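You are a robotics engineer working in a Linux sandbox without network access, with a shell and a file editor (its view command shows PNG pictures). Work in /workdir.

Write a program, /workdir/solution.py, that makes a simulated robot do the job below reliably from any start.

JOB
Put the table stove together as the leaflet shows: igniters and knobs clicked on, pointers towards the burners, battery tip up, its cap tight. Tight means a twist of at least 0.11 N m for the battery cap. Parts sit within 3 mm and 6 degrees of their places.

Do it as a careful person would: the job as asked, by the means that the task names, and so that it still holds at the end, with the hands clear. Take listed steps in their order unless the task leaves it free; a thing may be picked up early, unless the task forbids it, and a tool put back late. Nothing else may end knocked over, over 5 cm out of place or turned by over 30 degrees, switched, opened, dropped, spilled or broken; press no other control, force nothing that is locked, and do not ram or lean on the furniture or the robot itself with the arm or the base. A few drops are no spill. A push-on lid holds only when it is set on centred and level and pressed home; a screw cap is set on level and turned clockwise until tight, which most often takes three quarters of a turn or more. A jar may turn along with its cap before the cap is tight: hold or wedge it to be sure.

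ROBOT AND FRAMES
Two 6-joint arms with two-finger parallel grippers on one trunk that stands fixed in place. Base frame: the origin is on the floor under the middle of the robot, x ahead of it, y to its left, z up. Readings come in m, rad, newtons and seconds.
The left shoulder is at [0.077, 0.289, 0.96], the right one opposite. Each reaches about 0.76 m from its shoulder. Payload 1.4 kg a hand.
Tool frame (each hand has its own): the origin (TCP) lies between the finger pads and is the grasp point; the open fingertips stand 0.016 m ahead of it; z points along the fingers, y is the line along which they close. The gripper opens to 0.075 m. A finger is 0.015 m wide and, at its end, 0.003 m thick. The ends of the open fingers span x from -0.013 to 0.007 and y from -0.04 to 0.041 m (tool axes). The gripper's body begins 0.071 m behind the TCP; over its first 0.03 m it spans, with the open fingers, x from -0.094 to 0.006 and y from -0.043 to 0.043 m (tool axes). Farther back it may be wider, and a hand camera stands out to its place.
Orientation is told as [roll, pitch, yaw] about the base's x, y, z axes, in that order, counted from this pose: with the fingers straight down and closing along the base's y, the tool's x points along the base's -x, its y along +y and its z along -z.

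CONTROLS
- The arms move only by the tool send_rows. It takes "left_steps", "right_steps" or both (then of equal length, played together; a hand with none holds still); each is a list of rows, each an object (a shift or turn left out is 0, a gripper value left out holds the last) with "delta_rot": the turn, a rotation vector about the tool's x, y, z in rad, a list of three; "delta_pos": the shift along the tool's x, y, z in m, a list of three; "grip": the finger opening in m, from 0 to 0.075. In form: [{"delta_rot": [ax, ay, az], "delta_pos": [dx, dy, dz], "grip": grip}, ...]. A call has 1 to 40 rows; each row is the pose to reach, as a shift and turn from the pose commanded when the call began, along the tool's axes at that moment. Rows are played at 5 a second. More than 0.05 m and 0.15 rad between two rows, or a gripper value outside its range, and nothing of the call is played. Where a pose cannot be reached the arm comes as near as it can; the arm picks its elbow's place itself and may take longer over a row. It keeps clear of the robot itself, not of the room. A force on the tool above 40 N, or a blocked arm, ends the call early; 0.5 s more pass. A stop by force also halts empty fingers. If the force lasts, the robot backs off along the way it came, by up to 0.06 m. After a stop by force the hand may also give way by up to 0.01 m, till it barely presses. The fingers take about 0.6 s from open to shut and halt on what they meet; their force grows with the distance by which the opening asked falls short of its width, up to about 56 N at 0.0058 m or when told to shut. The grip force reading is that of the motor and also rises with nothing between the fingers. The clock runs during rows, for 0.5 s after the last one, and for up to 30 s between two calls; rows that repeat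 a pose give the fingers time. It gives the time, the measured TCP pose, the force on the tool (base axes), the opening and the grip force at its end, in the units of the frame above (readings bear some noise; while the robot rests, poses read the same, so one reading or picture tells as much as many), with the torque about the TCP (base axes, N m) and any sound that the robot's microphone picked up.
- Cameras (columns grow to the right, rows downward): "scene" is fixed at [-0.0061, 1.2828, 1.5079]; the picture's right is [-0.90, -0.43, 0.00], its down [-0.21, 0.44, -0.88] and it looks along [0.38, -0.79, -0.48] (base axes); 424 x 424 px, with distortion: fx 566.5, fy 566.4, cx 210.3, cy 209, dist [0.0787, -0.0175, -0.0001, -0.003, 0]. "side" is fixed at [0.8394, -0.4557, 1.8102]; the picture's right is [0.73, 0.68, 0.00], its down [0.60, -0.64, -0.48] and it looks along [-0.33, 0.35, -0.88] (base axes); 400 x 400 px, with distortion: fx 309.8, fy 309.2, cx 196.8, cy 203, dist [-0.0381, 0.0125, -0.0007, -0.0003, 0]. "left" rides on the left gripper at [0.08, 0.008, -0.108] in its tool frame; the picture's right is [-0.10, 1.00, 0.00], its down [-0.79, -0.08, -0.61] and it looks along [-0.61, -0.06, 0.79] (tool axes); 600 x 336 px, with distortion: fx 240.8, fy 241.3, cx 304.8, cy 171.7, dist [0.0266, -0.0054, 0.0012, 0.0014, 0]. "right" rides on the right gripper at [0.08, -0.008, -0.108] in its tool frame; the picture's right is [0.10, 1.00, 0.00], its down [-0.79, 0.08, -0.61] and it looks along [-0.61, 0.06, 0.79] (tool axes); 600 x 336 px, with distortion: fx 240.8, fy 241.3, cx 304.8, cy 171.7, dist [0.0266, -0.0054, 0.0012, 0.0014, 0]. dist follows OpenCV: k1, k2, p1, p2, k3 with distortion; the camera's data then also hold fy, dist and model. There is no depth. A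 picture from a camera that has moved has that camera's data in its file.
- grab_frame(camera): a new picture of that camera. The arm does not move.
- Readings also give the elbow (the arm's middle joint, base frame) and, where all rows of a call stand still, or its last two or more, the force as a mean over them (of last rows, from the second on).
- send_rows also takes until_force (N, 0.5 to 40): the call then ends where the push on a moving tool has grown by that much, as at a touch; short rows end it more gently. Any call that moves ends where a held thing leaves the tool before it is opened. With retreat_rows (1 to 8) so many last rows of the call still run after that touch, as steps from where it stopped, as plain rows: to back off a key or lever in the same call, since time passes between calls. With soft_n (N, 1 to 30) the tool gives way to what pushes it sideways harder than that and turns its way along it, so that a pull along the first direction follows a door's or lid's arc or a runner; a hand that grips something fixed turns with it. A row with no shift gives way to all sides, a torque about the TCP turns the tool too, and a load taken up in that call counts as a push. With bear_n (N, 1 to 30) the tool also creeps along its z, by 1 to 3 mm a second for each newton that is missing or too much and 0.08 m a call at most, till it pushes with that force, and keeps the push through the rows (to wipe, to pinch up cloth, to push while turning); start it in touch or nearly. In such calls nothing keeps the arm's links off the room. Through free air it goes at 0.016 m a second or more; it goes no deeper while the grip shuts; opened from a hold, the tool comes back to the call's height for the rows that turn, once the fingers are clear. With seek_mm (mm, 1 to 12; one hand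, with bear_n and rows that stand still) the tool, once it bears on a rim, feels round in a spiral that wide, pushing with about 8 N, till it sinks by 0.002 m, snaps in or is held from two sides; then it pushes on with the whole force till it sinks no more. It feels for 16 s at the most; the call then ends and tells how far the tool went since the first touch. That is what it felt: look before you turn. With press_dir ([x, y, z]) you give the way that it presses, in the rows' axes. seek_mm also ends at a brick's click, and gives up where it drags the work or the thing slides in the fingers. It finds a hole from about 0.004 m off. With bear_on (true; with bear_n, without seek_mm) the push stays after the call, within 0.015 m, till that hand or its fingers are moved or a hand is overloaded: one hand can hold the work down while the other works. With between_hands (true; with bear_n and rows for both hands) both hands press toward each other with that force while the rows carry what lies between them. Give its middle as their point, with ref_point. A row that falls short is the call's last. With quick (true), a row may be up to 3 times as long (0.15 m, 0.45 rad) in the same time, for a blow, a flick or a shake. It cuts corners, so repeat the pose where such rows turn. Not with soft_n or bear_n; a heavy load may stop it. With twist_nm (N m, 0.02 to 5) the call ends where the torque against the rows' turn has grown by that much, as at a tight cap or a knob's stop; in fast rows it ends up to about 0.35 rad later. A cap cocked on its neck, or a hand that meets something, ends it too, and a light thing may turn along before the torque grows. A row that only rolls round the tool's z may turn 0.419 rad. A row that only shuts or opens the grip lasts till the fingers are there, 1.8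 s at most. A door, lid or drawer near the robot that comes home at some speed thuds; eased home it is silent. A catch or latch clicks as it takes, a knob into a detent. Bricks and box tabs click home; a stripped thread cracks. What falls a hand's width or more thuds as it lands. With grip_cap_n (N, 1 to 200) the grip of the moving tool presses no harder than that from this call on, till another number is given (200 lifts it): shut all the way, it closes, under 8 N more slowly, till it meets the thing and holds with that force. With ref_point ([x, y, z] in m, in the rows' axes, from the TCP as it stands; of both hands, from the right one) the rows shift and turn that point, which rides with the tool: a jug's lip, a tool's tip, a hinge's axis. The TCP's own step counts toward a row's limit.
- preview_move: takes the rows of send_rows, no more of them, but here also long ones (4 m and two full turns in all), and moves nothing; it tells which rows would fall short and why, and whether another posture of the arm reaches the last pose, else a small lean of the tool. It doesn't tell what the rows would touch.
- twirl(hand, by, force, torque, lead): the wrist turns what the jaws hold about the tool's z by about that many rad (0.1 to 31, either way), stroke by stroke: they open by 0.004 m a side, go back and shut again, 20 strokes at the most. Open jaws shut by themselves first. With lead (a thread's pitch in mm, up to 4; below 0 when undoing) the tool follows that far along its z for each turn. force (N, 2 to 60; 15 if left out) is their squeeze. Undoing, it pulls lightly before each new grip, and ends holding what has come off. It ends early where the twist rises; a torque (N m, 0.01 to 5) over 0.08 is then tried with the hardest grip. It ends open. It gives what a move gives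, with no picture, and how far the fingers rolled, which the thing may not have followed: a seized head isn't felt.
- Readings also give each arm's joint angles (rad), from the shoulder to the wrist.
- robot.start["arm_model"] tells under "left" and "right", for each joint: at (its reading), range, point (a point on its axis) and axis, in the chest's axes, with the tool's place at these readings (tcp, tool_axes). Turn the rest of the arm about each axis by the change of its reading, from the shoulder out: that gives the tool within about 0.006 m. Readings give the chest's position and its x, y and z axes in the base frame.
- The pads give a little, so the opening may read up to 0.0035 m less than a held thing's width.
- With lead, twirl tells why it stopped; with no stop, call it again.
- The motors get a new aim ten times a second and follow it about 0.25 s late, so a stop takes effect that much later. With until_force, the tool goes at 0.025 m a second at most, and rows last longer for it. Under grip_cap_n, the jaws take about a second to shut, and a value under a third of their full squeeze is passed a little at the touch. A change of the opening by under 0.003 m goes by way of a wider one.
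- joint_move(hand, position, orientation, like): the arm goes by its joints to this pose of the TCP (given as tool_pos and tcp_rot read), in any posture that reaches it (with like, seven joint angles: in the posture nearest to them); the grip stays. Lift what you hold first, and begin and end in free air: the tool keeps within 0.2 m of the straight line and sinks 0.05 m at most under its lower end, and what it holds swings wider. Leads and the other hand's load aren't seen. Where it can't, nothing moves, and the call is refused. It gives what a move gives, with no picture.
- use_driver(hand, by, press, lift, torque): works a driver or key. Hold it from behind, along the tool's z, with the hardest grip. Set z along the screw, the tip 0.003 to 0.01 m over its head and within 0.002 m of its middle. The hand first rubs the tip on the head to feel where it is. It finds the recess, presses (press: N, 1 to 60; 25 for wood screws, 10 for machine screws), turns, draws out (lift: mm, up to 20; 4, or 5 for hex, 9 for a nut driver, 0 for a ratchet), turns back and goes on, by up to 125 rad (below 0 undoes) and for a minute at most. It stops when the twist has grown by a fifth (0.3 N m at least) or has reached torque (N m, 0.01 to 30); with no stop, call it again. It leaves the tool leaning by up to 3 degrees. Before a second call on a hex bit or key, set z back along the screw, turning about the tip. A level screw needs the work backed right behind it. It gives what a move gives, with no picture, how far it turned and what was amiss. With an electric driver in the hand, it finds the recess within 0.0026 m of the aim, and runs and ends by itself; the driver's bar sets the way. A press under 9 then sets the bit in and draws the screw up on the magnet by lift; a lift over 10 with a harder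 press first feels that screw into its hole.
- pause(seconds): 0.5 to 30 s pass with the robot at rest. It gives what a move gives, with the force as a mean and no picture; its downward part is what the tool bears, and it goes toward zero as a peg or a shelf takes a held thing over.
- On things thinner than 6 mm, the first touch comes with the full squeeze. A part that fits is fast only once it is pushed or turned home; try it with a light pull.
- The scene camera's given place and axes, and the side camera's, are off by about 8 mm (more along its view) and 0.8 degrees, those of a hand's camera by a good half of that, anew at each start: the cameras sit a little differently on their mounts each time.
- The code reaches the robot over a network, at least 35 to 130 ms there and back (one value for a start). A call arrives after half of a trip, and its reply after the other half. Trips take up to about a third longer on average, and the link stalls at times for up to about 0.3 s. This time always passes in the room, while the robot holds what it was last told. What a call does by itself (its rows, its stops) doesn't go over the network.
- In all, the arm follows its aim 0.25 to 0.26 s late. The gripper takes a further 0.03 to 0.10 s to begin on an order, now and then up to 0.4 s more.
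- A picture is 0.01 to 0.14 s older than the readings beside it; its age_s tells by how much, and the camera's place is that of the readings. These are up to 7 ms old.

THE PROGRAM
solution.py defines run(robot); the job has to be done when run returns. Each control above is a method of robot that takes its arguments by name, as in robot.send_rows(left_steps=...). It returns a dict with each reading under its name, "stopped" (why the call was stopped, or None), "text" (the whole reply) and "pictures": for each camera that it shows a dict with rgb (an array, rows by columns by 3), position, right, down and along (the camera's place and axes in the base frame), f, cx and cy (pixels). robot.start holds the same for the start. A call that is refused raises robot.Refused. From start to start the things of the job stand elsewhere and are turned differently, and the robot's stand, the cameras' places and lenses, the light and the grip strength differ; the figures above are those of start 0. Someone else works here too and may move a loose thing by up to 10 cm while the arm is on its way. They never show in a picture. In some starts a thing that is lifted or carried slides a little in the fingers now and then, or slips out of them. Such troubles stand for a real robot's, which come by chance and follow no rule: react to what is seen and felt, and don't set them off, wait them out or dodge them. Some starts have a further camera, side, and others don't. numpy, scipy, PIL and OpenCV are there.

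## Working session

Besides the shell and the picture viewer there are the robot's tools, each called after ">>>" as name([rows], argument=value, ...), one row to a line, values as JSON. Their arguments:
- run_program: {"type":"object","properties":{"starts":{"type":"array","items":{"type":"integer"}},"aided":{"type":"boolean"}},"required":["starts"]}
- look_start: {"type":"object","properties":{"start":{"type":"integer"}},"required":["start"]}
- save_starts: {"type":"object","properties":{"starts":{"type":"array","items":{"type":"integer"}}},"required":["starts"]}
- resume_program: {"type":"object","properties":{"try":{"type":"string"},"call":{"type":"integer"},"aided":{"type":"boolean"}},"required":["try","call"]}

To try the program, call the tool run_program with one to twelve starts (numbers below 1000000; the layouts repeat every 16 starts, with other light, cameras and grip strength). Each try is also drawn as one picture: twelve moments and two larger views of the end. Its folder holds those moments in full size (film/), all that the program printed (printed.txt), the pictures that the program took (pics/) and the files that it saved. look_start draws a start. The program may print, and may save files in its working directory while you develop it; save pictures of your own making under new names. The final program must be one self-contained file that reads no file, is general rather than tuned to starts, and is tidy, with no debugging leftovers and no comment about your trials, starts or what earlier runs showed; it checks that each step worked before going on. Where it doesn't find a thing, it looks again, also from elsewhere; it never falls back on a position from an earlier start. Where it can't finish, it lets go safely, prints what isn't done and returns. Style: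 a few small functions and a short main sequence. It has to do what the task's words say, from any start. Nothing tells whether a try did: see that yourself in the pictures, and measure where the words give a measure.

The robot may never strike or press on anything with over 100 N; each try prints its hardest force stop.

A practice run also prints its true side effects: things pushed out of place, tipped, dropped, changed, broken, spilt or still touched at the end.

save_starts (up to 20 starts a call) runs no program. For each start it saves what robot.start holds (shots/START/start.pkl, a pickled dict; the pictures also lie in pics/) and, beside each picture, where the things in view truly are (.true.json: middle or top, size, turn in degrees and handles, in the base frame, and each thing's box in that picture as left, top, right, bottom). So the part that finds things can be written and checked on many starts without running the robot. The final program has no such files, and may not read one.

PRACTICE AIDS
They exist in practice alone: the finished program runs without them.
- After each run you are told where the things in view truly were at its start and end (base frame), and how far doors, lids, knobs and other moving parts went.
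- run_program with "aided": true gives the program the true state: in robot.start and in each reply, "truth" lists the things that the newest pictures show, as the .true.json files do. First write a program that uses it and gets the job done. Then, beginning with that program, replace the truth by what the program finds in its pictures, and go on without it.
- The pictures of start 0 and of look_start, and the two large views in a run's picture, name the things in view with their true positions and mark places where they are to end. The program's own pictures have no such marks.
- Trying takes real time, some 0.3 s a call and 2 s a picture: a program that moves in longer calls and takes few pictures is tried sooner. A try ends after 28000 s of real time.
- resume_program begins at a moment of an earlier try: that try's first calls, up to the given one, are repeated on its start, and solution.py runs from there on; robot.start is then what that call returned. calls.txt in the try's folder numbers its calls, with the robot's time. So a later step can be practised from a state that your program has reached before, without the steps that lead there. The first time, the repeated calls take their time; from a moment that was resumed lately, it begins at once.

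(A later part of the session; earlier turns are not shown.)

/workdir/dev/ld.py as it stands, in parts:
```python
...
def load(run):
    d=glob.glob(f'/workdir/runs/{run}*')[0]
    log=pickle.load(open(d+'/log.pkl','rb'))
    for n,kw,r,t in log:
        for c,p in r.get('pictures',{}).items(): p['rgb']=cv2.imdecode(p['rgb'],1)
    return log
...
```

```bash
cd /workdir; cat src/30_vision.py; cat src/25_things.py; cat dev/t_dry.py | head -60
```

```text
# ---------------------------------------------------------------- fitting shapes to pictures

def camera_pose(picture):
    axes = np.array([picture["right"], picture["down"], picture["along"]]).T
    return pose(picture["position"], Rotation.from_matrix(axes).as_matrix())


def gradients(image, blur=0.8):
    x = np.arange(-3, 4)
    bell = np.exp(-0.5 * (x / blur) ** 2)
    slope, bell = x * bell / (x * x * bell).sum(), bell / bell.sum()
    return cv2.sepFilter2D(image, cv2.CV_32F, slope, bell), cv2.sepFilter2D(image, cv2.CV_32F, bell, slope)


def edge_field(gx, gy, soft=4.0):
    """The edges' directions as cosine and sine of twice their angle, near unit length for a clear edge."""
    power = (gx * gx + gy * gy).sum(-1) + soft ** 2
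    return (gx * gx - gy * gy).sum(-1) / power, 2 * (gx * gy).sum(-1) / power


class View:
    """A picture, the pose of its camera, the colour of grey in it, and the pixels that the hand leaves free."""

    def __init__(self, picture, camera, grey=None):
        self.lens, self.rgb, self.camera, self.grey = picture, picture["rgb"], camera, grey
        self.free = np.zeros(self.rgb.shape[:2], np.uint8)
        self.free[4:-3, 3:-3] = 1
        self.colours = None

    @property
    def eye(self):
        return self.camera[:3, 3]

    def pixel(self, points):
        lens, local = self.lens, (points - self.eye) @ self.camera[:3, :3]
        depth = np.maximum(local[..., 2], 0.005)
        x, y = local[..., 0] / depth, local[..., 1] / depth
        k1, k2, p1, p2 = lens["dist"][:4]
        r2 = np.minimum(x * x + y * y, 3)
        bulge = 1 + k1 * r2 + k2 * r2 * r2
        return np.stack([lens["f"] * (x * bulge + 2 * p1 * x * y + p2 * (r2 + 2 * x * x)) + lens["cx"],
                         lens["fy"] * (y * bulge + p1 * (r2 + 2 * y * y) + 2 * p2 * x * y) + lens["cy"]], -1)

    def at(self, image, pixels):
        u, v = (pixels[..., 0] + 0.5).astype(int), (pixels[..., 1] + 0.5).astype(int)
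        return image[np.clip(v, 0, image.shape[0] - 1), np.clip(u, 0, image.shape[1] - 1)]

    def shows(self, points):
        return (self.at(self.free, self.pixel(points)) > 0) & ((points - self.eye) @ self.camera[:3, 2] > 0.02)

    @functools.lru_cache(6)
    def slopes(self):
        return gradients(self.rgb)

    @functools.lru_cache(6)
    def fields(self):
        """The directions of all edges, and those from dark to light."""
        gx, gy = (g.sum(-1) for g in self.slopes())
        length = np.sqrt(gx * gx + gy * gy + 20 ** 2)
        return cv2.GaussianBlur(np.dstack([*edge_field(*self.slopes()), gx / length, gy / length]) * self.free[..., None], (0, 0), 1.2)

    def edges_near(self, pixels, normals, dark, reach):
        """Offsets and weights of the three clearest edges along each normal."""
        offsets = np.arange(-reach, reach + 0.01, 0.5)
        grid = (pixels[:, None] + offsets[:, None] * normals[:, None]).astype(np.float32)
        gx, gy = (cv2.remap(g, grid, None, cv2.INTER_CUBIC, borderMode=cv2.BORDER_REPLICATE) for g in self.slopes())
        nx, ny = normals.T[..., None, None].astype(np.float32)
        across, along = gx * nx + gy * ny, norm(gy * nx - gx * ny)
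        across = np.where(dark[:, None], across.sum(-1) / 3 ** 0.5, norm(across))
        before, here, after = across[:, :-2], across[:, 1:-1], across[:, 2:]
        peaks = np.where((here >= before) & (here > after), np.maximum(here - 1.3 * along[:, 1:-1], 0), 0)
        places = offsets[1:-1] + 0.25 * (before - after) / np.minimum(before - 2 * here + after, -1e-6)
        best = np.argsort(-peaks, 1)[:, :3]
        peaks = np.take_along_axis(peaks, best, 1)
        return np.take_along_axis(places, best, 1), peaks ** 2 / (peaks ** 2 + 9) * np.sqrt(peaks / (peaks[:, :1] + 1e-6))

    def rough_match(self, pixels, normals, dark):
        """How well each set of pixels lies on edges that run across the normals."""
        nx, ny = normals.T
        wanted = np.c_[~dark * (nx * nx - ny * ny), ~dark * 2 * nx * ny, dark * nx, dark * ny]
        return np.einsum("snk,nk->s", self.at(self.fields(), pixels), wanted.astype(np.float32))


def edges_in(view, things, others=(), motion=np.eye(4)):
    """The edge points of the things that the view shows, once they have moved by `motion`."""
    moved = [(thing.shape, motion @ thing.pose) for thing in things]
    found = []
    for shape, T in moved:
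        points, steps, outward = shape.edges(carry(inverse(T), view.eye))
        found.append(np.c_[carry(T, points), steps @ T[:3, :3].T, outward @ T[:3, :3].T, np.full(len(points), shape.dark)])
    found = np.vstack(found)
    found = found[view.shows(found[:, :3])]
    for shape, T in moved + [(thing.shape, thing.pose) for thing in others]:
        back = inverse(T)
        found = found[~shape.hides(carry(back, found[:, :3]), carry(back, view.eye))]
    back = inverse(motion)
    return SimpleNamespace(points=carry(back, found[:, :3]), steps=found[:, 3:6] @ back[:3, :3].T,
                           outward=found[:, 6:9] @ back[:3, :3].T, dark=found[:, 9] > 0)


def projected(view, edges, step, pivot):
    """Pixels, normals and lengths of the edge points after the step, and how a further step moves the pixels."""
    motion = nudged(np.eye(4), step, pivot)
    points = carry(motion, edges.points)
    shifts = np.stack([0 * points, 0.01 * edges.steps @ motion[:3, :3].T, 1e-5 * edges.outward @ motion[:3, :3].T,
                       *(1e-5 * axis + 0 * points for axis in np.eye(3))])
    pixels = view.pixel(points + shifts)
    along, outward, by_shift = pixels[1] - pixels[0], pixels[2] - pixels[0], (pixels[3:] - pixels[0]).transpose(1, 2, 0) / 1e-5
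    normals = unit(along[:, ::-1] * [-1, 1])
    normals *= np.where((normals * outward).sum(1) < 0, -1, 1)[:, None]
    by_turn = np.cross((points - pivot - step[:3])[:, None], by_shift)
    return pixels[0], normals, 100 * norm(along), np.concatenate([by_shift, by_turn], -1)


def refine(view, edges, pivot, cov, step, scales):
    """Draws the edge points to the picture's edges; cov holds the step near zero.

    Blur lets outlines look a little fatter or thinner, so a seventh unknown moves all of them outwards.
    """
    prior, step = np.linalg.inv(block_diag(cov + 1e-12 * np.eye(6), 0.35 ** 2)), np.r_[step, 0]
    for scale in scales:
        pixels, normals, lengths, moves = projected(view, edges, step[:6], pivot)
        slopes = np.c_[np.einsum("nk,nki->ni", normals, moves), np.ones(len(pixels))]
        offsets, weights = view.edges_near(pixels + step[6] * normals, normals, edges.dark, max(2.5 * scale, 2.5))
        trust, change = np.minimum(lengths / 3, 1)[:, None] / max(scale, 2) ** 2, np.zeros(7)
        for _ in range(4):
            pull = weights * np.exp(-0.5 * ((offsets - (slopes @ change)[:, None]) / scale) ** 2)
            pull *= trust / (pull.sum(1, keepdims=True) + 0.15)
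            information = (slopes.T * pull.sum(1)) @ slopes + prior
            change = np.linalg.solve(information, slopes.T @ (pull * offsets).sum(1) - prior @ step)
        step = step + change
    met = (weights * np.exp(-0.5 * ((offsets - (slopes @ change)[:, None]) / 0.7) ** 2)).max(1)
    return SimpleNamespace(step=step[:6], cov=np.linalg.inv(information)[:6, :6], support=met @ lengths / lengths.sum(),
                           length=lengths.sum(), surprise=np.sqrt(step @ prior @ step))


def rough_steps(view, edges, pivot, start, cov, count):
    """The most promising among many steps drawn from cov round the start."""
    some = slice(None, None, 1 + len(edges.points) // 150)
    pixels, normals, _, moves = (a[some] for a in projected(view, edges, start, pivot))
    steps = np.random.default_rng(0).multivariate_normal(np.zeros(6), cov, 300 * count, method="eigh")
    shifts = (steps @ moves.reshape(-1, 6).T).astype(np.float32).reshape(len(steps), -1, 2)
    scores = view.rough_match(pixels.astype(np.float32) + shifts, normals, edges.dark[some])
    return start + steps[np.argsort(-scores)[:count]]


def fit(view, things, pivot, cov, others=(), tries=4, start=np.zeros(6), search=None):
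    """The step about the pivot that lays the things on the picture's edges, and the share of them that is met."""
    nothing = SimpleNamespace(step=np.zeros(6), cov=cov, support=0.0, length=0.0, surprise=0.0)
    edges = edges_in(view, things, others, nudged(np.eye(4), start, pivot))
    if len(edges.points) < 12:
        return nothing
    starts = [start, *(rough_steps(view, edges, pivot, start, cov if search is None else search, tries) if tries else ())]
    best = max((refine(view, edges, pivot, cov, step, (2.5, 1.5, 1.0)) for step in starts),
               key=lambda found: found.support - 0.004 * found.surprise ** 2)
    edges = edges_in(view, things, others, nudged(np.eye(4), best.step, pivot))
    return refine(view, edges, pivot, cov, best.step, (1.5, 1.0, 0.7, 0.5)) if len(edges.points) >= 12 else nothing


class Plane:
    """A view laid flat on a level plane over the table. Its weights fade with distance, and are zero where it is hidden."""
    CELL = 2 * MM
    X, Y = np.arange(0.1, 0.9, CELL), np.arange(-0.8, 0.8, CELL)

    def __init__(self, view, height, stove=None):
        rows, columns = abs(self.X - view.eye[0]) < 0.42, abs(self.Y - view.eye[1]) < 0.42
        x, y, self.cells = self.X[rows], self.Y[columns], np.ix_(rows, columns)
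        self.points = np.dstack([*np.meshgrid(x, y, indexing="ij"), np.full((len(x), len(y)), height)]).astype(np.float32)
        self.pixels, free = view.pixel(self.points).astype(np.float32), view.free.copy()
        if stove and height < PLATE_Z:
            outline = view.pixel(carry(stove.pose, lattice((-110, 110, 6), (-190, 190, 9), ((height - PLATE_Z) / MM, 0, 2))))
            cv2.fillConvexPoly(free, cv2.convexHull(outline.astype(np.int32)), 0)
        self.free = np.float32(view.shows(self.points) * view.at(free, self.pixels))
        self.weights = self.free * np.float32(np.exp(-(norm(self.points - view.eye) / 0.3) ** 2) * 2.7)
        self.rgb = self.laid(view.rgb)
        self.field = [f * self.free for f in edge_field(*gradients(self.rgb))]

    def laid(self, image):
        return cv2.remap(image, self.pixels, None, cv2.INTER_LINEAR, borderMode=cv2.BORDER_REPLICATE)

    def grid(self, radius):
        reach = int(radius / self.CELL) + 3
        return np.mgrid[-reach:reach + 1, -reach:reach + 1].astype(np.float32) * self.CELL

    def circles(self, radius):
        """For each place, how much of a circle round it runs along edges."""
        down, across = self.grid(radius)
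        ring = np.exp(-0.5 * ((np.hypot(down, across) - radius) / (1.5 * MM)) ** 2)
        twice = 2 * np.arctan2(down, across)
        votes = sum(cv2.filter2D(f, -1, ring * g(twice)) for f, g in zip(self.field, (np.cos, np.sin)))
        return votes / ring.sum()

    def mean(self, image, inner, outer):
        """For each place, the image's mean over a ring round it."""
        radius = np.hypot(*self.grid(outer))
        ring = ((radius >= inner) & (radius <= outer)).astype(np.float32)
        return cv2.filter2D(image * self.free, -1, ring / ring.sum())

    def peaks(self, score, count, apart):
        size = int(apart / self.CELL) | 1
        rows, columns = np.nonzero(score >= cv2.dilate(score, np.ones((size, size))).clip(1e-3))
        best = np.argsort(-score[rows, columns])[:count]
        return [(score[i, j], self.points[i, j].astype(float)) for i, j in zip(rows[best], columns[best])]


# ---------------------------------------------------------------- the stove and its parts (in mm)

# The stove's frame: the middle of its top plate, x from the knobs to the burners, the large burner at +y.
MAT_Z, PLATE_Z = 0.75, 0.805
LEVELS = MAT_Z - 0.003, PLATE_Z
SEAT_X, KNOB_X, SIDE_Y, SEAT_TOP = 31.4, -77.3, 95.9, 11.4
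STOVE = Shape(
    [disc for y, r, pin in ((SIDE_Y, 44.25, 37), (-SIDE_Y, 37.25, 30)) for disc in (
        (14.5, r, 0, SEAT_TOP, SEAT_X, y), (0, 2.1, SEAT_TOP, 20, SEAT_X - pin, y),
        (0, 11.6, 0, 2, KNOB_X, y), (0, 4, 2, 19.3, KNOB_X, y))] + [(8, 11.3, 0, 13.2, KNOB_X, 0)],
    [((-109.8, -190, -55), (109.8, 190, 0))], lowest=-1)
# In the mat's frame: the table and two bins at its back, and the leaflet that leans back between them.
MAT = Shape(bars=[((-180, -520, -40), (180, 520, 0))], skin=4)
TABLE = Shape(bars=[((-250, -800, -60), (500, 800, -10)), ((205, 420, -10), (400, 700, 85)), ((205, -700, -10), (400, -420, 85))], skin=6)
BOARD, BOARD_POSE = Shape(bars=[((0, -212, 0), (30, 212, 300))], skin=4), pose([0.208, 0, -0.01], LEFT * 27.5 * DEG)


class Kind:
    """A sort of part.

    paint: rings (colour, inner and outer radius, height) by which it is known; the first one is searched for.
    seats: where parts of this sort belong on the stove; sink: how far they go down from the first touch;
    drop: how much of that they fall, as the fingers can't follow.
    width and tip: what the fingers span, and how high over the part's foot their tips stay.
    offsets: other holds, from its axis and that height; folds: in how many turns it looks the same (0: in all).
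    play: how far from its seat it may appear and yet be in it.
    """

    def __init__(self, name, shape, paint, seats, sink, width, tip, offsets=((0, 0, 0),), folds=0, yaw=0, drop=0, play=3, clicks=False):
        self.name, self.shape, self.paint, self.folds, self.clicks = name, shape, paint, folds, clicks
        self.seats = [pose(np.array(seat) * MM, UP * yaw * DEG) for seat in seats]
        self.sink, self.drop, self.width, self.tip, self.play = np.array([sink, drop, width, tip, play]) * MM
        self.offsets, self.slender = np.array(offsets) * MM, shape.top > 3 * shape.radius


def spill_ring(size, r, y):
    rim = r * 8 / 7 + 32.85
    return Kind(size + " spill ring", Shape([(rim - 1.3, rim, 0, 12.5), (r + 16, rim - 0.5, 0, 0.6)]),
                [("grey", r + 18, rim - 4, 12.5)], [(SEAT_X, y, 0)], SEAT_TOP, 4.5, 4, [(0, rim - 1.5, 0), (0, 1.5 - rim, 0)])


def burner_base(size, r, y):
    return Kind(size + " burner base", Shape([(8, r, 10, 18.6), (8, r - 6.8, 18, 22), (8, 14, 0, 10.5)]),
                [("dark", 0, 6, 22), ("grey", 10, r - 8, 22)], [(SEAT_X, y, 2.5)], 9, 2 * r, 11.5)


def flame_ring(size, r, y):
    return Kind(size + " flame ring", Shape([(r - 5.1, r, 0, 11.6)]),
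                [("brass", r - 4.5, r - 0.5, 11.6)], [(SEAT_X, y, 21)], 3.5, 2 * r, 3)


def burner_cap(size, r, y):
    return Kind(size + " burner cap", Shape([(0, r + 0.8, 4.8, 10.5), (0, r - 7, 0, 9), (0, r * 0.64, 6, 13.5)], dark=True, lowest=4),
                [("dark", 0, r - 1, 13.5)], [(SEAT_X, y, 27)], 5.5, 2 * r + 2, 3.5)


def pan_support(size, r, y):
    ring, tip = r * 8 / 7 + 40.35, r - 3.5
    bars = [bar for R in turns(UP, np.arange(4) * np.pi / 2)[:, :3, :3] for bar in (
        (R @ [ring - 5.9, -2.6, 4], R @ [ring - 0.5, 2.6, 55]), (R @ [tip, -2.8, 47], R @ [ring - 5, 2.8, 55]))]
    return Kind(size + " pan support", Shape([(ring - 6.25, ring, 0, 10)], bars, dark=True),
                [("dark", ring - 5.5, ring - 1, 10)], [(SEAT_X, y, 0)], 12.5, 6.5, 44,
                [(tip + 15, 0, 0), (-tip - 15, 0, 0), (8 - ring, 0, 0)], folds=4, yaw=45)


def for_both_burners(make):
    return make("large", 29, SIDE_Y), make("small", 22, -SIDE_Y)


IGNITER = Kind("igniter", Shape([(0, 6, 0, 19.3), (0, 4.2, 19, 22), (0, 0.9, 20, 25)], smooth=True), [("white", 2, 4, 22), ("white", 6, 6, 14), ("grey", 6, 6, 11)],
               [(SEAT_X - 37, SIDE_Y, SEAT_TOP), (SEAT_X - 30, -SIDE_Y, SEAT_TOP)], 8.6, 12, 8,
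               [(0, 0, 0), (0, 0, 5)], clicks=True)
COLLAR = Kind("knob collar", Shape([(12.2, 22, 0, 8.2)]), [("red", 13.5, 20.5, 8.2)],
              [(KNOB_X, SIDE_Y, 0), (KNOB_X, -SIDE_Y, 0)], 2, 44, 2, play=1.5)
KNOB = Kind("knob", Shape([(0, 17, 0, 15), (0, 15.7, 14, 22)], dark=True), [("dark", 0, 14, 22), ("dark", 17, 17, 12)],
            [(KNOB_X, SIDE_Y, 9), (KNOB_X, -SIDE_Y, 9)], 10.5, 34, 6, folds=1, clicks=True)
KNOB_IN_DETAIL = Shape([(0, 17.1, 0, 9.8), (0, 17, 9, 18), (0, 15, 17, 22)], [((2, -1.55, 20), (15.4, 1.55, 22.8))])
BATTERY = Kind("battery", Shape([(0, 7, 0, 35), (0, 7, 35, 49)]),
               [("green", 7, 7, 20), ("green", 7, 7, 5), ("green", 7, 7, 10), ("grey", 7, 7, 40), ("grey", 7, 7, 44)],
               [(KNOB_X, 0, -33)], 46, 14, 37, [(0, 0, 0), (0, 0, -10)], drop=12)
BATTERY_CAP = Kind("battery cap", Shape([(0, 16.5, 0, 21.4), (0, 9.9, 20, 27.3)]), [("orange", 0, 8, 27.3), ("dark", 16.5, 16.5, 14)],
                   [(KNOB_X, 0, 6)], 8, 33, 7)
THREAD, PITCH = 6 * MM, 2 * MM
LEAFLET = (*for_both_burners(spill_ring), IGNITER, *for_both_burners(burner_base), *for_both_burners(flame_ring),
           *for_both_burners(burner_cap), *for_both_burners(pan_support), COLLAR, KNOB, BATTERY, BATTERY_CAP)


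"""Runs the code paths against a perfect kinematic robot; pictures are stale, so what is seen is granted."""
from t_body import *
import traceback
class Fake:
    class Refused(Exception): pass
    def __init__(s,w): s.w=w; s.T={a.side:a.reading for a in w.arms}; s.gap={a.side:OPEN for a in w.arms}; s.n=0; s.width=0.022
    def reply(s):
        r={'stopped':None,'heard':'snap'}
        for k,T in s.T.items(): r.update({k+'_tool_pos':T[:3,3],k+'_tcp_rot':Rotation.from_matrix((T@FINGERS_DOWN)[:3,:3]).as_euler('xyz'),k+'_finger_gap':s.gap[k],k+'_ft_force':[0,0,0]})
        return r
    def send_rows(s,**kw):
        s.n+=1
        for a in s.w.arms:
            rows=kw.get(a.side+'_steps')
            if rows:
                T=a.aim@pose(rows[-1]['delta_pos'],rows[-1]['delta_rot']); q0=a.chain.joints(s.T[a.side][None])[0]
                for r in rows:
                    q=a.chain.joints((a.aim@pose(r['delta_pos'],r['delta_rot']))[None])[0]; q0=np.clip(q0,q-a.FRICTION,q+a.FRICTION)
                s.T[a.side]=a.chain.tool(q0); g=rows[-1].get('grip')
                if g is not None: s.gap[a.side]=g or s.width
        return s.reply()
    def joint_move(s,**kw): s.n+=1; return s.reply()
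    def grab_frame(s,camera): s.n+=1; return {'pictures':{camera:next(a.picture for a in s.w.arms if a.side==camera)}}
def faked(run,k):
    w=cp(run,k); f=Fake(w); w.searches=0
    for a in w.arms: a.robot=f
    pick=w.pick
    def p(arm,part,g): f.width=part.kind.width-.001; pick(arm,part,g); f.width=.022
    w.pick=p; w.recheck=lambda *a:None; look=w.look; w.sits=lambda *a:True
    def insp(arm,part,*a): w.views_of(arm,part.middle,.16,((-55,10),),part); return True
    w.inspect=insp
    drag=w.drag_stove
    def d(by):
        try: drag(by)
        except Lost as e: w.shift(w.slide(by)); print('  drag',(by*1e3).round(),e,(w.stove.pose[:2,3]-w.origin[:2,3]).round(3))
    w.drag_stove=d
    return w,f
if __name__=='__main__':
    for spec in sys.argv[1:]:
        run,k,what=spec.split(':',2); w,f=faked(run,int(k)); S=[(kind,seat) for kind in LEAFLET for seat in kind.seats]; print(spec)
        try: exec(what)
        except Trouble as e: print('  trouble',e)
        print('  calls',f.n,'stove',(w.stove.pose[:2,3]-w.origin[:2,3]).round(3),flush=True)
```

```bash
cd /workdir; cat > dev/near.py <<'E'
import sys,json,glob,numpy as np,cv2
def near(run,p,n=8):
    out=[]
    for f in sorted(glob.glob(f'runs/{run}/pics/*.json')):
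        if 'scene' in f or 'side' in f: continue
        c=json.load(open(f)); d=np.array(p)-c['position']; z=d@c['along']
        if z<=0.05: continue
        u=c['cx']+c['f']*(d@c['right'])/z; v=c['cy']+c['f']*(d@c['down'])/z
        if 90<u<510 and 40<v<220: out.append((f,z,u,v))
    return out
ims=[]
for run,p in (('029_start1222',(0.553,0.32,0.756)),('029_start1220',(0.701,-0.382,0.754))):
    o=near(run,p); print(run,[(f.split('/')[-1][:3],round(z,2)) for f,z,u,v in o])
    o=[o[int(i)] for i in np.linspace(0,len(o)-1,6)]
    for f,z,u,v in o:
        im=cv2.imread(f.replace('.json','.png')); cv2.circle(im,(int(u),int(v)),3,(0,0,255),-1); cv2.putText(im,f.split('/')[-1][:9],(5,20),0,0.6,(0,255,255),2); ims.append(im)
cv2.imwrite('/tmp/near.png',np.vstack([np.hstack(ims[i:i+3]) for i in range(0,12,3)]))
E
python dev/near.py
```

```text
029_start1222 [('000', np.float64(0.45)), ('019', np.float64(0.5)), ('027', np.float64(0.51)), ('034', np.float64(0.31)), ('047', np.float64(0.31)), ('049', np.float64(0.26)), ('091', np.float64(0.44)), ('124', np.float64(0.47)), ('126', np.float64(0.43)), ('128', np.float64(0.33)), ('135', np.float64(0.33)), ('139', np.float64(0.26)), ('150', np.float64(0.43)), ('158', np.float64(0.75)), ('176', np.float64(0.52)), ('191', np.float64(0.58)), ('193', np.float64(0.49)), ('195', np.float64(0.43)), ('201', np.float64(0.2)), ('204', np.float64(0.36)), ('206', np.float64(0.25)), ('208', np.float64(0.33)), ('210', np.float64(0.27)), ('218', np.float64(0.71)), ('241', np.float64(0.51)), ('258', np.float64(0.26)), ('264', np.float64(0.24)), ('275', np.float64(0.33)), ('283', np.float64(0.48)), ('291', np.float64(0.65)), ('295', np.float64(0.73)), ('303', np.float64(0.5)), ('323', np.float64(0.3)), ('332', np.float64(0.33)), ('336', np.float64(0.19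)), ('338', np.float64(0.19)), ('348', np.float64(0.84)), ('422', np.float64(0.41)), ('424', np.float64(0.24)), ('428', np.float64(0.32)), ('430', np.float64(0.17)), ('432', np.float64(0.21)), ('460', np.float64(0.7)), ('462', np.float64(0.37)), ('469', np.float64(0.44)), ('474', np.float64(0.37)), ('476', np.float64(0.42)), ('485', np.float64(0.5)), ('487', np.float64(0.31)), ('491', np.float64(0.28)), ('495', np.float64(0.17)), ('503', np.float64(0.39)), ('509', np.float64(0.83)), ('529', np.float64(0.54)), ('531', np.float64(0.54)), ('537', np.float64(0.36)), ('539', np.float64(0.45)), ('541', np.float64(0.32)), ('547', np.float64(0.4)), ('553', np.float64(0.29)), ('557', np.float64(0.23)), ('589', np.float64(0.56)), ('590', np.float64(0.56)), ('602', np.float64(0.23)), ('604', np.float64(0.34)), ('608', np.float64(0.25)), ('610', np.float64(0.31)), ('616', np.float64(0.48)), ('618', np.float64(0.53)), ('636', np.float64(0.62)), ('644', np.float64(0.54))]
029_start1220 [('006', np.float64(0.63)), ('008', np.float64(0.48)), ('011', np.float64(0.51)), ('013', np.float64(0.59)), ('044', np.float64(0.53)), ('052', np.float64(0.41)), ('057', np.float64(0.59)), ('061', np.float64(0.59)), ('063', np.float64(0.57)), ('065', np.float64(0.33)), ('072', np.float64(0.27)), ('075', np.float64(0.39)), ('079', np.float64(0.23)), ('126', np.float64(1.0)), ('130', np.float64(0.91)), ('144', np.float64(0.49)), ('150', np.float64(0.49)), ('154', np.float64(0.58)), ('156', np.float64(0.55)), ('158', np.float64(0.5)), ('165', np.float64(0.37)), ('167', np.float64(0.37)), ('169', np.float64(0.32)), ('171', np.float64(0.22)), ('174', np.float64(0.3)), ('181', np.float64(0.36)), ('187', np.float64(0.37)), ('189', np.float64(0.48)), ('244', np.float64(0.26)), ('247', np.float64(0.26)), ('252',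 np.float64(0.25)), ('259', np.float64(0.37)), ('262', np.float64(0.37)), ('284', np.float64(0.95)), ('302', np.float64(0.59)), ('304', np.float64(0.43)), ('310', np.float64(0.28)), ('314', np.float64(0.54)), ('316', np.float64(0.17)), ('318', np.float64(0.34)), ('321', np.float64(0.36)), ('339', np.float64(0.67)), ('349', np.float64(0.62)), ('353', np.float64(0.44)), ('365', np.float64(0.26)), ('371', np.float64(0.32)), ('373', np.float64(0.49)), ('375', np.float64(0.3)), ('378', np.float64(0.3)), ('406', np.float64(0.63)), ('408', np.float64(0.49)), ('410', np.float64(0.73)), ('414', np.float64(0.62)), ('415', np.float64(0.62)), ('417', np.float64(0.47)), ('423', np.float64(0.25)), ('425', np.float64(0.4)), ('433', np.float64(0.35)), ('457', np.float64(0.54)), ('462', np.float64(0.45)), ('467', np.float64(0.43)), ('471', np.float64(0.34)), ('483', np.float64(0.31)), ('503', np.float64(0.55)), ('505', np.float64(0.59)), ('511', np.float64(0.33)), ('517', np.float64(0.29)), ('519', np.float64(0.39)), ('529', np.float64(0.24)), ('542', np.float64(1.01)), ('544', np.float64(0.94)), ('555', np.float64(0.57)), ('566', np.float64(0.34)), ('568', np.float64(0.33)), ('570', np.float64(0.43)), ('579', np.float64(0.38)), ('581', np.float64(0.3)), ('603', np.float64(0.73)), ('611', np.float64(0.57)), ('613', np.float64(0.47)), ('615', np.float64(0.5)), ('628', np.float64(0.32)), ('634', np.float64(0.35)), ('638', np.float64(0.28)), ('640', np.float64(0.29))]
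```

View /tmp/near.png

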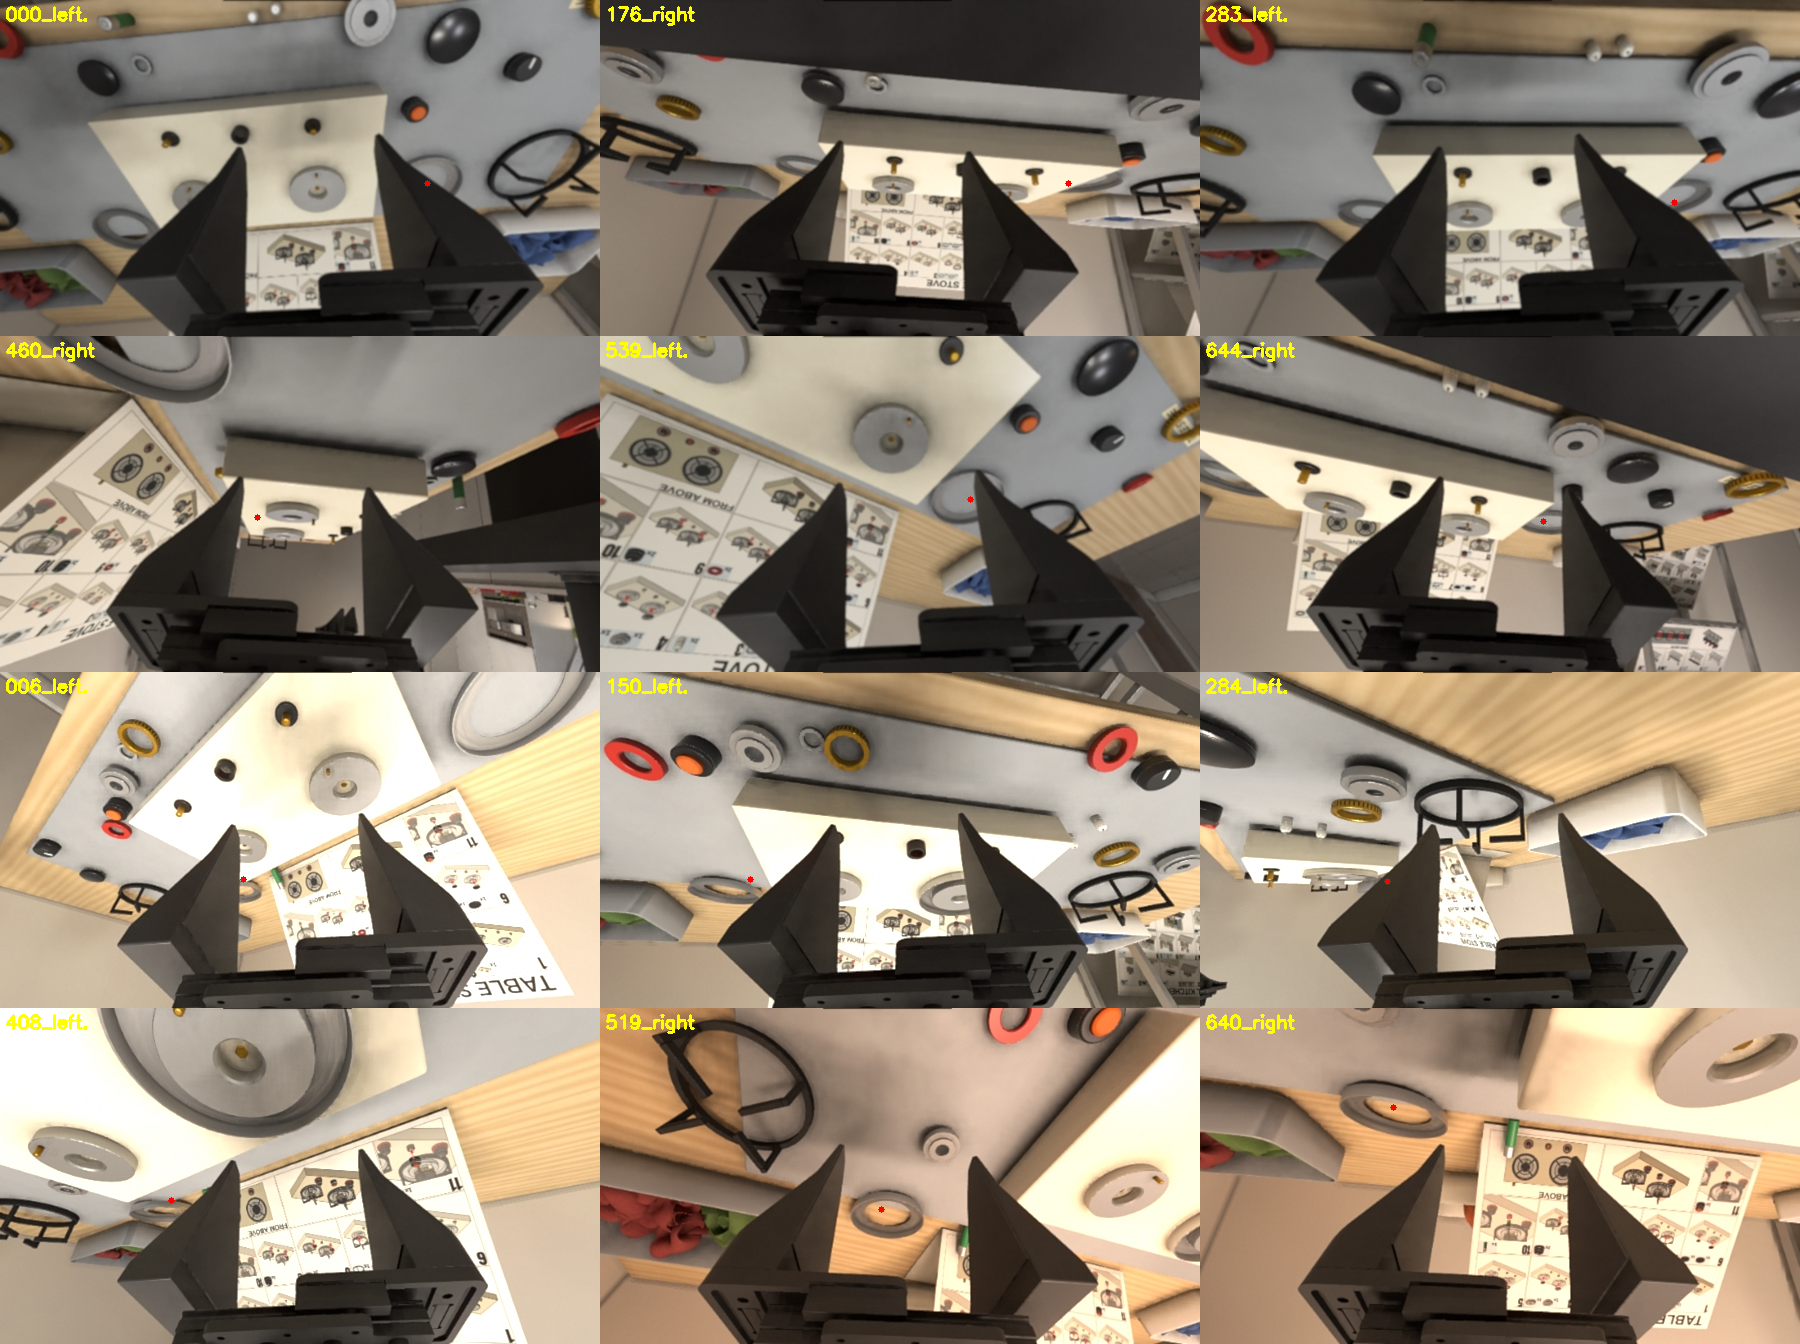

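```bash
cd /workdir; sed -n 1,175p src/50_arm.py; cat runs/029_start1222/pics/034_left.json | head -c 900; ls runs/029_start1222/pics/*.png | sed 's/.*\///' | head -60 | tr '\n' ' '; ls shots | head -5; head -30 dev/t_body.py
```

```text
# ---------------------------------------------------------------- the arms

class Trouble(Exception):
    """A step did not work out."""


class Lost(Exception):
    """It is not known where the stove is, so no further step is safe."""


def insist_on(stopped):
    """A move may stop just short of the robot's body; any other stop is trouble."""
    if stopped and "robot's body" not in stopped:
        raise Trouble("the arm was stopped: " + stopped)


class Chain:
    """An arm's kinematics: a turret, three parallel joints and a two-joint wrist."""
    USED = [0, 1, 3, 4, 5, 6]

    def __init__(self, start, side):
        model, chest = start["arm_model"][side], pose(start["chest position"], np.array(start["chest axes"]).T)
        self.limits, self.zero = np.array(model["range"])[self.USED], np.array(model["at"])[self.USED]
        self.points = carry(chest, model["point"])[self.USED]
        self.axes = unit(np.array(model["axis"])[self.USED] @ chest[:3, :3].T)
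        self.tip = chest @ pose(model["tcp"], Rotation.from_matrix(np.array(model["tool_axes"]).T).as_matrix())
        straight = np.array([0, 0, 0, 0, np.pi / 2, 0])
        self.tip, self.points, self.axes = self.frames(straight)
        self.zero, self.foot = straight, self.points[0]
        point, axis = self.points[5], self.axes[5]
        self.wrist = point + axis * ((self.points[4] - point) @ axis)
        self.links = np.diff(self.flat(np.vstack([self.points[1:4], self.wrist])))
        self.limits[2, 0] = 0.2 - np.angle(self.links[1] / self.links[0])

    @staticmethod
    def flat(v):
        return v[..., 2] + 1j * v[..., 0]

    def frames(self, q):
        """The tool's pose, and a point and the direction of each joint's axis."""
        T, points, axes = np.eye(4), [], []
        for point, axis, angle in zip(self.points, self.axes, q - self.zero):
            points.append(carry(T, point))
            axes.append(T[:3, :3] @ axis)
            T = T @ pose(point, axis * angle) @ pose(-point)
        return T @ self.tip, np.array(points), np.array(axes)

    def tool(self, q):
        """The tool's pose for one set of joint angles, or for a stack of them."""
        T = np.eye(4)
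        for point, axis, angles in zip(self.points, self.axes, (q - self.zero).T):
            T = T @ pose(point) @ turns(axis, angles) @ pose(-point)
        return T @ self.tip

    def joints(self, tools):
        """The joint angles for a stack of tool poses, elbow up."""
        flat, (upper, fore, last), moved = self.flat, self.links, tools @ inverse(self.tip)
        wrist = (moved[:, :3] @ np.r_[self.wrist, 1]) - self.foot
        heading = np.arctan2(wrist[:, 1], wrist[:, 0])
        turned = (turns(UP, -heading) @ moved)[:, :3, :3]
        roll_axis = turned @ self.axes[5]
        swing = np.arcsin(np.clip(roll_axis @ np.cross(self.axes[4], self.axes[5]), -1, 1))
        pitch = np.angle(flat(roll_axis) / flat(self.axes[5]) * -1j) + np.pi / 2
        span = wrist[:, 2] + 1j * norm(wrist[:, :2]) - flat(self.points[1] - self.foot) - last * np.exp(1j * pitch)
        bend = np.arccos(np.clip((abs(span) ** 2 - abs(upper) ** 2 - abs(fore) ** 2) / (2 * abs(upper * fore)), -1, 1))
        elbow = bend - np.angle(fore / upper)
        shoulder = np.angle(span / (upper + fore * np.exp(1j * elbow)))
        rest = (turns(self.axes[4], -swing) @ turns(LEFT, -pitch))[:, :3, :3] @ turned
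        return np.c_[heading * self.axes[0, 2], shoulder, elbow, pitch - shoulder - elbow,
                     swing + np.pi / 2, rotvec(rest) @ self.axes[5]]

    def sag(self, q):
        """How far the joints give under the arm's weight without their readings showing it."""
        tool, points, axes = self.frames(q)
        masses = np.array([(points[1] + points[2]) / 2, (points[2] + points[3]) / 2, *points[4:], carry(tool, [-0.03, 0, -0.1])])
        weights = np.triu(np.ones((6, 5)), -1) * [9.8, 8.8, 3.9, 3.4, 6.9]
        torques = np.einsum("jm,jmi,ji->j", weights, np.cross(UP, masses - points[:, None]), axes)
        return torques * [0, 1.45, -0.5, 10.8, 12.2, 0] * 0.001

    def room(self, q):
        """How far the joint nearest to a limit is from it."""
        return np.minimum(q - self.limits[:, 0], self.limits[:, 1] - q).min(-1)


class Arm:
    """One arm. Its joints stick, and trail their aim by `droop` plus or minus FRICTION.

    `error` separates its readings from its true pose: joint offsets, a step at the foot, a step at the hand,
    and joint offsets that pass as the arm moves. Pictures of the stove keep it up to date.
    """
    PASSING = np.diag([1.2, 1.2, 1.2, 2, 2, 2]) ** 2 * 1e-6
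    UNKNOWN = block_diag(np.eye(6) * 0.03 ** 2, spread([20, 20, 1.5], [0.5, 0.5, 3]), spread(1.4, 0.4), PASSING)
    FASTEST, STIFFNESS = np.repeat([[0.12, 0.2], [80, 20]], 3, axis=1)
    BACKLASH, SLACK, FRICTION, BACK_OFF = 0.001 * np.array([
        [3.6, 1.5, 0.7, 0.6, 2.5, 1.5], [3, 17, 12, 10, 6, 7], [10, 25, 17, 16, 16, 16], [8, -20, -20, 40, 20, 20]])

    def __init__(self, robot, side):
        self.robot, self.side, self.chain = robot, side, Chain(robot.start, side)
        self.error, self.cov, self.sure = np.zeros(24), self.UNKNOWN.copy(), False
        self.droop, self.grey, self.aim, self.sounds, self.failed = np.zeros(6), None, None, "", []
        self.take_in(robot.start)
        self.looked_from = self.q
        self.picture = robot.start["pictures"][side]
        self.mount = true_mount(self.picture, inverse(self.reading) @ camera_pose(self.picture), self.gap)
        self.ease()

    def take_in(self, reply):
        """Takes in the readings; with no aim known, the arm is taken to aim at the pose that it has."""
        turn = Rotation.from_euler("xyz", reply[self.side + "_tcp_rot"]).as_matrix()
        self.reading = pose(reply[self.side + "_tool_pos"], turn) @ FINGERS_DOWN
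        self.aim = self.reading if self.aim is None else self.aim
        read, aimed = self.chain.joints(np.array([self.reading, self.aim]))
        self.q = read + self.chain.sag(read) - self.BACKLASH * np.tanh((aimed - read) / self.SLACK)
        self.gap, self.borne = reply[self.side + "_finger_gap"], reply[self.side + "_ft_force"][2]
        self.sounds += str(reply.get("heard", ""))

    def corrections(self):
        joints, foot, hand, passing = self.error.reshape(4, 6)
        return joints + passing, nudged(np.eye(4), foot, self.chain.foot), pose(*hand.reshape(2, 3))

    def tool_at(self, q):
        joints, foot, wrist = self.corrections()
        return foot @ self.chain.tool(q + joints) @ wrist

    def joints_for(self, tools):
        joints, foot, wrist = self.corrections()
        q = self.chain.joints((inverse(foot) @ tools @ inverse(wrist)).reshape(-1, 4, 4)) - joints
        return q.reshape(*tools.shape[:-2], 6)

    @property
    def tool(self):
        return self.tool_at(self.q)

    def jacobian(self, pivot):
        joints, foot, _ = self.corrections()
        _, points, axes = self.chain.frames(self.q + joints)
        axes = axes @ foot[:3, :3].T
        return np.c_[np.cross(axes, pivot - carry(foot, points)), axes].T

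    def sensitivity(self, pivot):
        """The hand's step about the pivot for a change of each entry of `error`."""
        tool, by_joints = self.tool, self.jacobian(pivot)
        return np.hstack([by_joints, lever(pivot - self.chain.foot), lever(pivot - tool[:3, 3]) @ both_axes(tool), by_joints])

    def doubt(self, pivot):
        H = self.sensitivity(pivot)
        return H @ self.cov @ H.T

    def correct(self, found, pivot):
        """Takes in that something fixed appeared moved by found.step."""
        seen_from, prior = inverse(nudged(np.eye(4), found.step, pivot)) @ self.tool, self.doubt(pivot)
        gain = self.cov @ self.sensitivity(pivot).T @ np.linalg.inv(prior)
        for _ in range(3):
            self.error += gain @ step_between(self.tool, seen_from, pivot)
        self.cov -= gain @ (prior - found.cov) @ gain.T
        self.cov = (self.cov + self.cov.T) / 2

    def send(self, aims, grip=None, **options):
        """Plays the aims, with further rows where two of them lie too far apart; tells why it was stopped, if it was."""
        poses = [self.aim]
        for aim in aims:
            last = poses[-1]
            step = step_between(last, aim, last[:3, 3])
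            count = int(max(norm(step[:3]) / 0.048, norm(step[3:]) / 0.146)) + 1
            poses += [nudged(last, step * (k + 1) / count, last[:3, 3]) for k in range(count)]
        for first in range(1, len(poses), 40):
            shifts = inverse(self.aim) @ poses[first:first + 40]
            rows = [{"delta_pos": T[:3, 3].tolist(), "delta_rot": rotvec(T).tolist(),
                     **({} if grip is None else {"grip": float(np.clip(grip, 0, OPEN))})} for T in shifts]
            reply = self.robot.send_rows(**{self.side + "_steps": rows}, **options)
            stopped = reply["stopped"] or next((reply[key] for key in reply if "out of reach" in key), None)
            self.aim = None if stopped or "bear_n" in options else self.aim @ shifts[-1]
            aim_lost = self.aim is None
            self.take_in(reply)
            if aim_lost:
{"position": [0.3298, 0.5538, 0.8868], "right": [0.965, 0.2514, 0.0744], "down": [-0.0027, -0.2743, 0.9617], "along": [0.2621, -0.9282, -0.2641], "f": 240.8, "cx": 304.8, "cy": 171.7, "fy": 241.3, "dist": [0.0266, -0.0054, 0.0012, 0.0014, 0], "model": "radial", "age_s": 0.124}000_left.png 000_right.png 000_scene.png 000_side.png 006_left.png 009_left.png 012_left.png 014_left.png 019_right.png 022_right.png 025_right.png 027_right.png 031_left.png 034_left.png 037_left.png 039_left.png 042_left.png 044_left.png 047_left.png 049_left.png 052_left.png 054_left.png 057_left.png 059_left.png 062_left.png 066_right.png 069_right.png 072_right.png 074_right.png 077_right.png 079_right.png 082_right.png 084_right.png 086_right.png 089_right.png 091_right.png 094_right.png 096_right.png 098_right.png 100_right.png 103_right.png 106_right.png 109_right.png 111_right.png 113_right.png 116_right.png 118_right.png 120_right.png 124_left.png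 126_left.png 128_left.png 131_left.png 133_left.png 135_left.png 137_left.png 139_left.png 142_left.png 144_left.png 146_left.png 148_left.png 0
1
10
11
12
from plan_test import *
def cp(r,k):
    g=dict(globals()); exec(open('/workdir/dev/run_dev.py').read(),g)
    s=pickle.load(open(f'/workdir/runs/{r}/cp{k:02d}.pkl','rb')); w=g['restore'](None,s)
    for a in w.arms: a.picture=s['start']['pictures'][a.side]; a.failed=[]; a.borne=0
    return w
def names(th): return [t.kind.name if hasattr(t,'kind') else ['stove','table','board','mat'][[STOVE,TABLE,BOARD,MAT].index(t.shape)] for t in th]
def why(w,p,n=6):
    k=p.kind; g,style=grasps_of(k); th=w.things(p); C=strain(w.arms,k,p.pose,th)+style; N=names(th)+['body']
    for j in np.argsort(C.ravel())[:n]:
        s,h,y=np.unravel_index(j,C.shape); a=w.arms[s]; T=p.pose@g[h,y]; q=a.joints_for(lifted(T,.002))
        G=np.array([clearance(lifted(T,.002)[None],(opening_for(k),k.width),[t])[0] for t in th]+[clearance(a.chain.tool(q)[None],k.width,[BODY])[0]])
        je,_,wr=a.corrections(); tb=clearance((a.chain.tool(q+je)@wr)[None],k.width,[BODY])[0]
        print(' ',a.side,'cost %.0f'%C.ravel()[j],'pitch %.0f head %.0f room %.2f'%(np.arcsin(T[2,0])/DEG*-1,np.arctan2(-T[0,1],T[1,1])/DEG,a.chain.room(q)),*['%s %.1f'%(N[m],G[m]*1e3) for m in np.argsort(G)[:3]],'truebody %.1f'%(tb*1e3))
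if __name__=='__main__':
    w=cp('022_start1098',3); A=looks('022_start1098')
    for k in (204,209,226,246,272,290,295,300):
        L=A[k]; side,cam,tool,gap,grey=L.meta; a=w.arms[side=='right']; q=a.joints_for(tool); je,ft,wr=a.corrections()
        print(k,side,'read %.1f true %.1f world %.1f'%tuple(1e3*clearance(T[None],gap,[BODY])[0] for T in (a.chain.tool(q),a.chain.tool(q+je)@wr,tool)),'pitch %.0f head %.0f'%(-np.arcsin(tool[2,0])/DEG,np.arctan2(-tool[0,1],tool[1,1])/DEG),(tool[:3,3]*1e3).round(),(a.chain.tool(q)[:3,3]*1e3).round())
    D=dict(A[197 if 197 in A else 198].things) if 0 else None
    w.shift(nudged(np.eye(4),np.r_[.042,-.003,0,0,0,3.7*DEG],w.stove.pose[:3,3]))
    p=[p for p in w.loose if p.kind is IGNITER][0]; p.pose=[T for n,T in A[209].things if n=='igniter' and T[0,3]<.25][0]; squared_up(p); why(w,p,14)
```

```bash
cd /workdir; sed -n 175,290p src/50_arm.py | grep -n -A16 "def look\|def view\|def ease"; grep -n -A22 "def true_mount" src/40_hand.py; cat runs/029_start1222/pics/000_left.json; ls runs/029_start1222 shots/0; python - <<'E'
import pickle
s=pickle.load(open('/workdir/shots/0/start.pkl','rb')); print({k:(v if k not in('pictures','text','arm_model') else '..') for k,v in s.items()})
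E
```

```text
6:    def ease(self):
7-        """Sets the aim anew, at rest where the arm is: rows count from it, and a stop or a push leaves it unknown."""
8-        aim = self.reading
9-        turn = Rotation.from_matrix((aim @ FINGERS_DOWN)[:3, :3]).as_euler("xyz")
10-        with contextlib.suppress(self.robot.Refused):
11-            reply = self.robot.joint_move(hand=self.side, position=aim[:3, 3].tolist(), orientation=turn.tolist(),
12-                                          like=np.insert(self.q, 2, 0).tolist())
13-            self.aim = aim
14-            self.take_in(reply)
15-
16-    def aim_for(self, q, motion=np.zeros(6)):
17-        """The aim that brings the joints to q at the end of this motion."""
18-        q = q - self.chain.sag(q) + self.droop + self.FRICTION * np.clip(motion / 0.002, -1, 1)
19-        return self.chain.tool(np.clip(q, self.chain.limits[:, 0], self.chain.limits[:, 1]))
20-
21-    def aims_along(self, path, stride):
22-        if self.chain.room(path[-1]) < -0.06:
--
97:    def look(self):
98-        kept = 0.85 * np.exp(-2 * norm(self.q - self.looked_from))
99-        fade = np.r_[np.ones(18), np.full(6, kept)]
100-        self.error, self.cov, self.looked_from = self.error * fade, self.cov * np.outer(fade, fade), self.q
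101-        self.cov[18:, 18:] += (1 - kept ** 2) * self.PASSING
102-        self.picture = self.robot.grab_frame(camera=self.side)["pictures"][self.side]
103-        return self.view()
104-
105:    def view(self, gap=None):
106-        """The last picture, from where the camera is now taken to be."""
107-        view = View(self.picture, self.tool @ self.mount, self.grey)
108-        mask_hand(view, self.tool, self.gap if gap is None else gap)
109-        return view
110-
111-
58:def true_mount(picture, mount, gap):
59-    """The camera's pose in the tool frame as the fingers' outline tells it."""
60-    fingers = placed(FingerOutline(gap))
61-    found = fit(View(picture, mount), [fingers], mount[:3, 3], spread(5, 0.4), tries=12)
62-    return inverse(nudged(np.eye(4), found.step, mount[:3, 3])) @ mount
63-
64-
{"position": [0.2339, 0.1219, 1.0986], "right": [0.1032, 0.9946, -0.0035], "down": [0.7829, -0.079, 0.6172], "along": [0.6135, -0.0665, -0.7868], "f": 240.8, "cx": 304.8, "cy": 171.7, "fy": 241.3, "dist": [0.0266, -0.0054, 0.0012, 0.0014, 0], "model": "radial", "age_s": 0.108}runs/029_start1222:
calls.txt
film
film.png
pics
printed.txt
solution.py

shots/0:
pics
start.pkl
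{'stopped': None, 'text': '..', 'time': 0.0, 'left_tool_pos': [0.3141, 0.1133, 0.9917], 'left_tcp_rot': [0.002, -0.005, -0.016], 'left_ft_force': [-0.5, 0.2, 0.4], 'left_moment': [0.01, 0.01, -0.01], 'left_finger_gap': 0.0749, 'left_grasp_force': 0.0, 'left_joint angles': [0.564, 0.307, 0.0, 1.422, 1.408, 1.574, 0.548], 'left_elbow': [0.1442, 0.247, 1.2126], 'right_tool_pos': [0.2402, -0.4851, 1.0139], 'right_tcp_rot': [-0.007, 0.019, -0.012], 'right_ft_force': [-0.9, 0.5, -0.2], 'right_moment': [0.0, -0.01, 0.01], 'right_finger_gap': 0.0749, 'right_grasp_force': 0.0, 'right_joint angles': [-0.682, 0.089, 0.0, 1.602, 1.463, 1.588, -0.668], 'right_elbow': [0.0935, -0.3256, 1.2232], 'chest position': [-0.0001, 0.0001, 0.9599], 'chest axes': [[1.0, 0.0, 0.0], [0.0, 1.0, 0.0], [0.0, 0.0, 1.0]], 'pictures': '..', 'arm_model': '..'}
```

>>> save_starts(starts=[1220,1222])

```text
shots/1220: start.pkl, pics/000_scene.true.json, pics/000_right.true.json, pics/000_left.true.json, pics/000_side.true.json
shots/1222: start.pkl, pics/000_scene.true.json, pics/000_right.true.json, pics/000_left.true.json, pics/000_side.true.json
```

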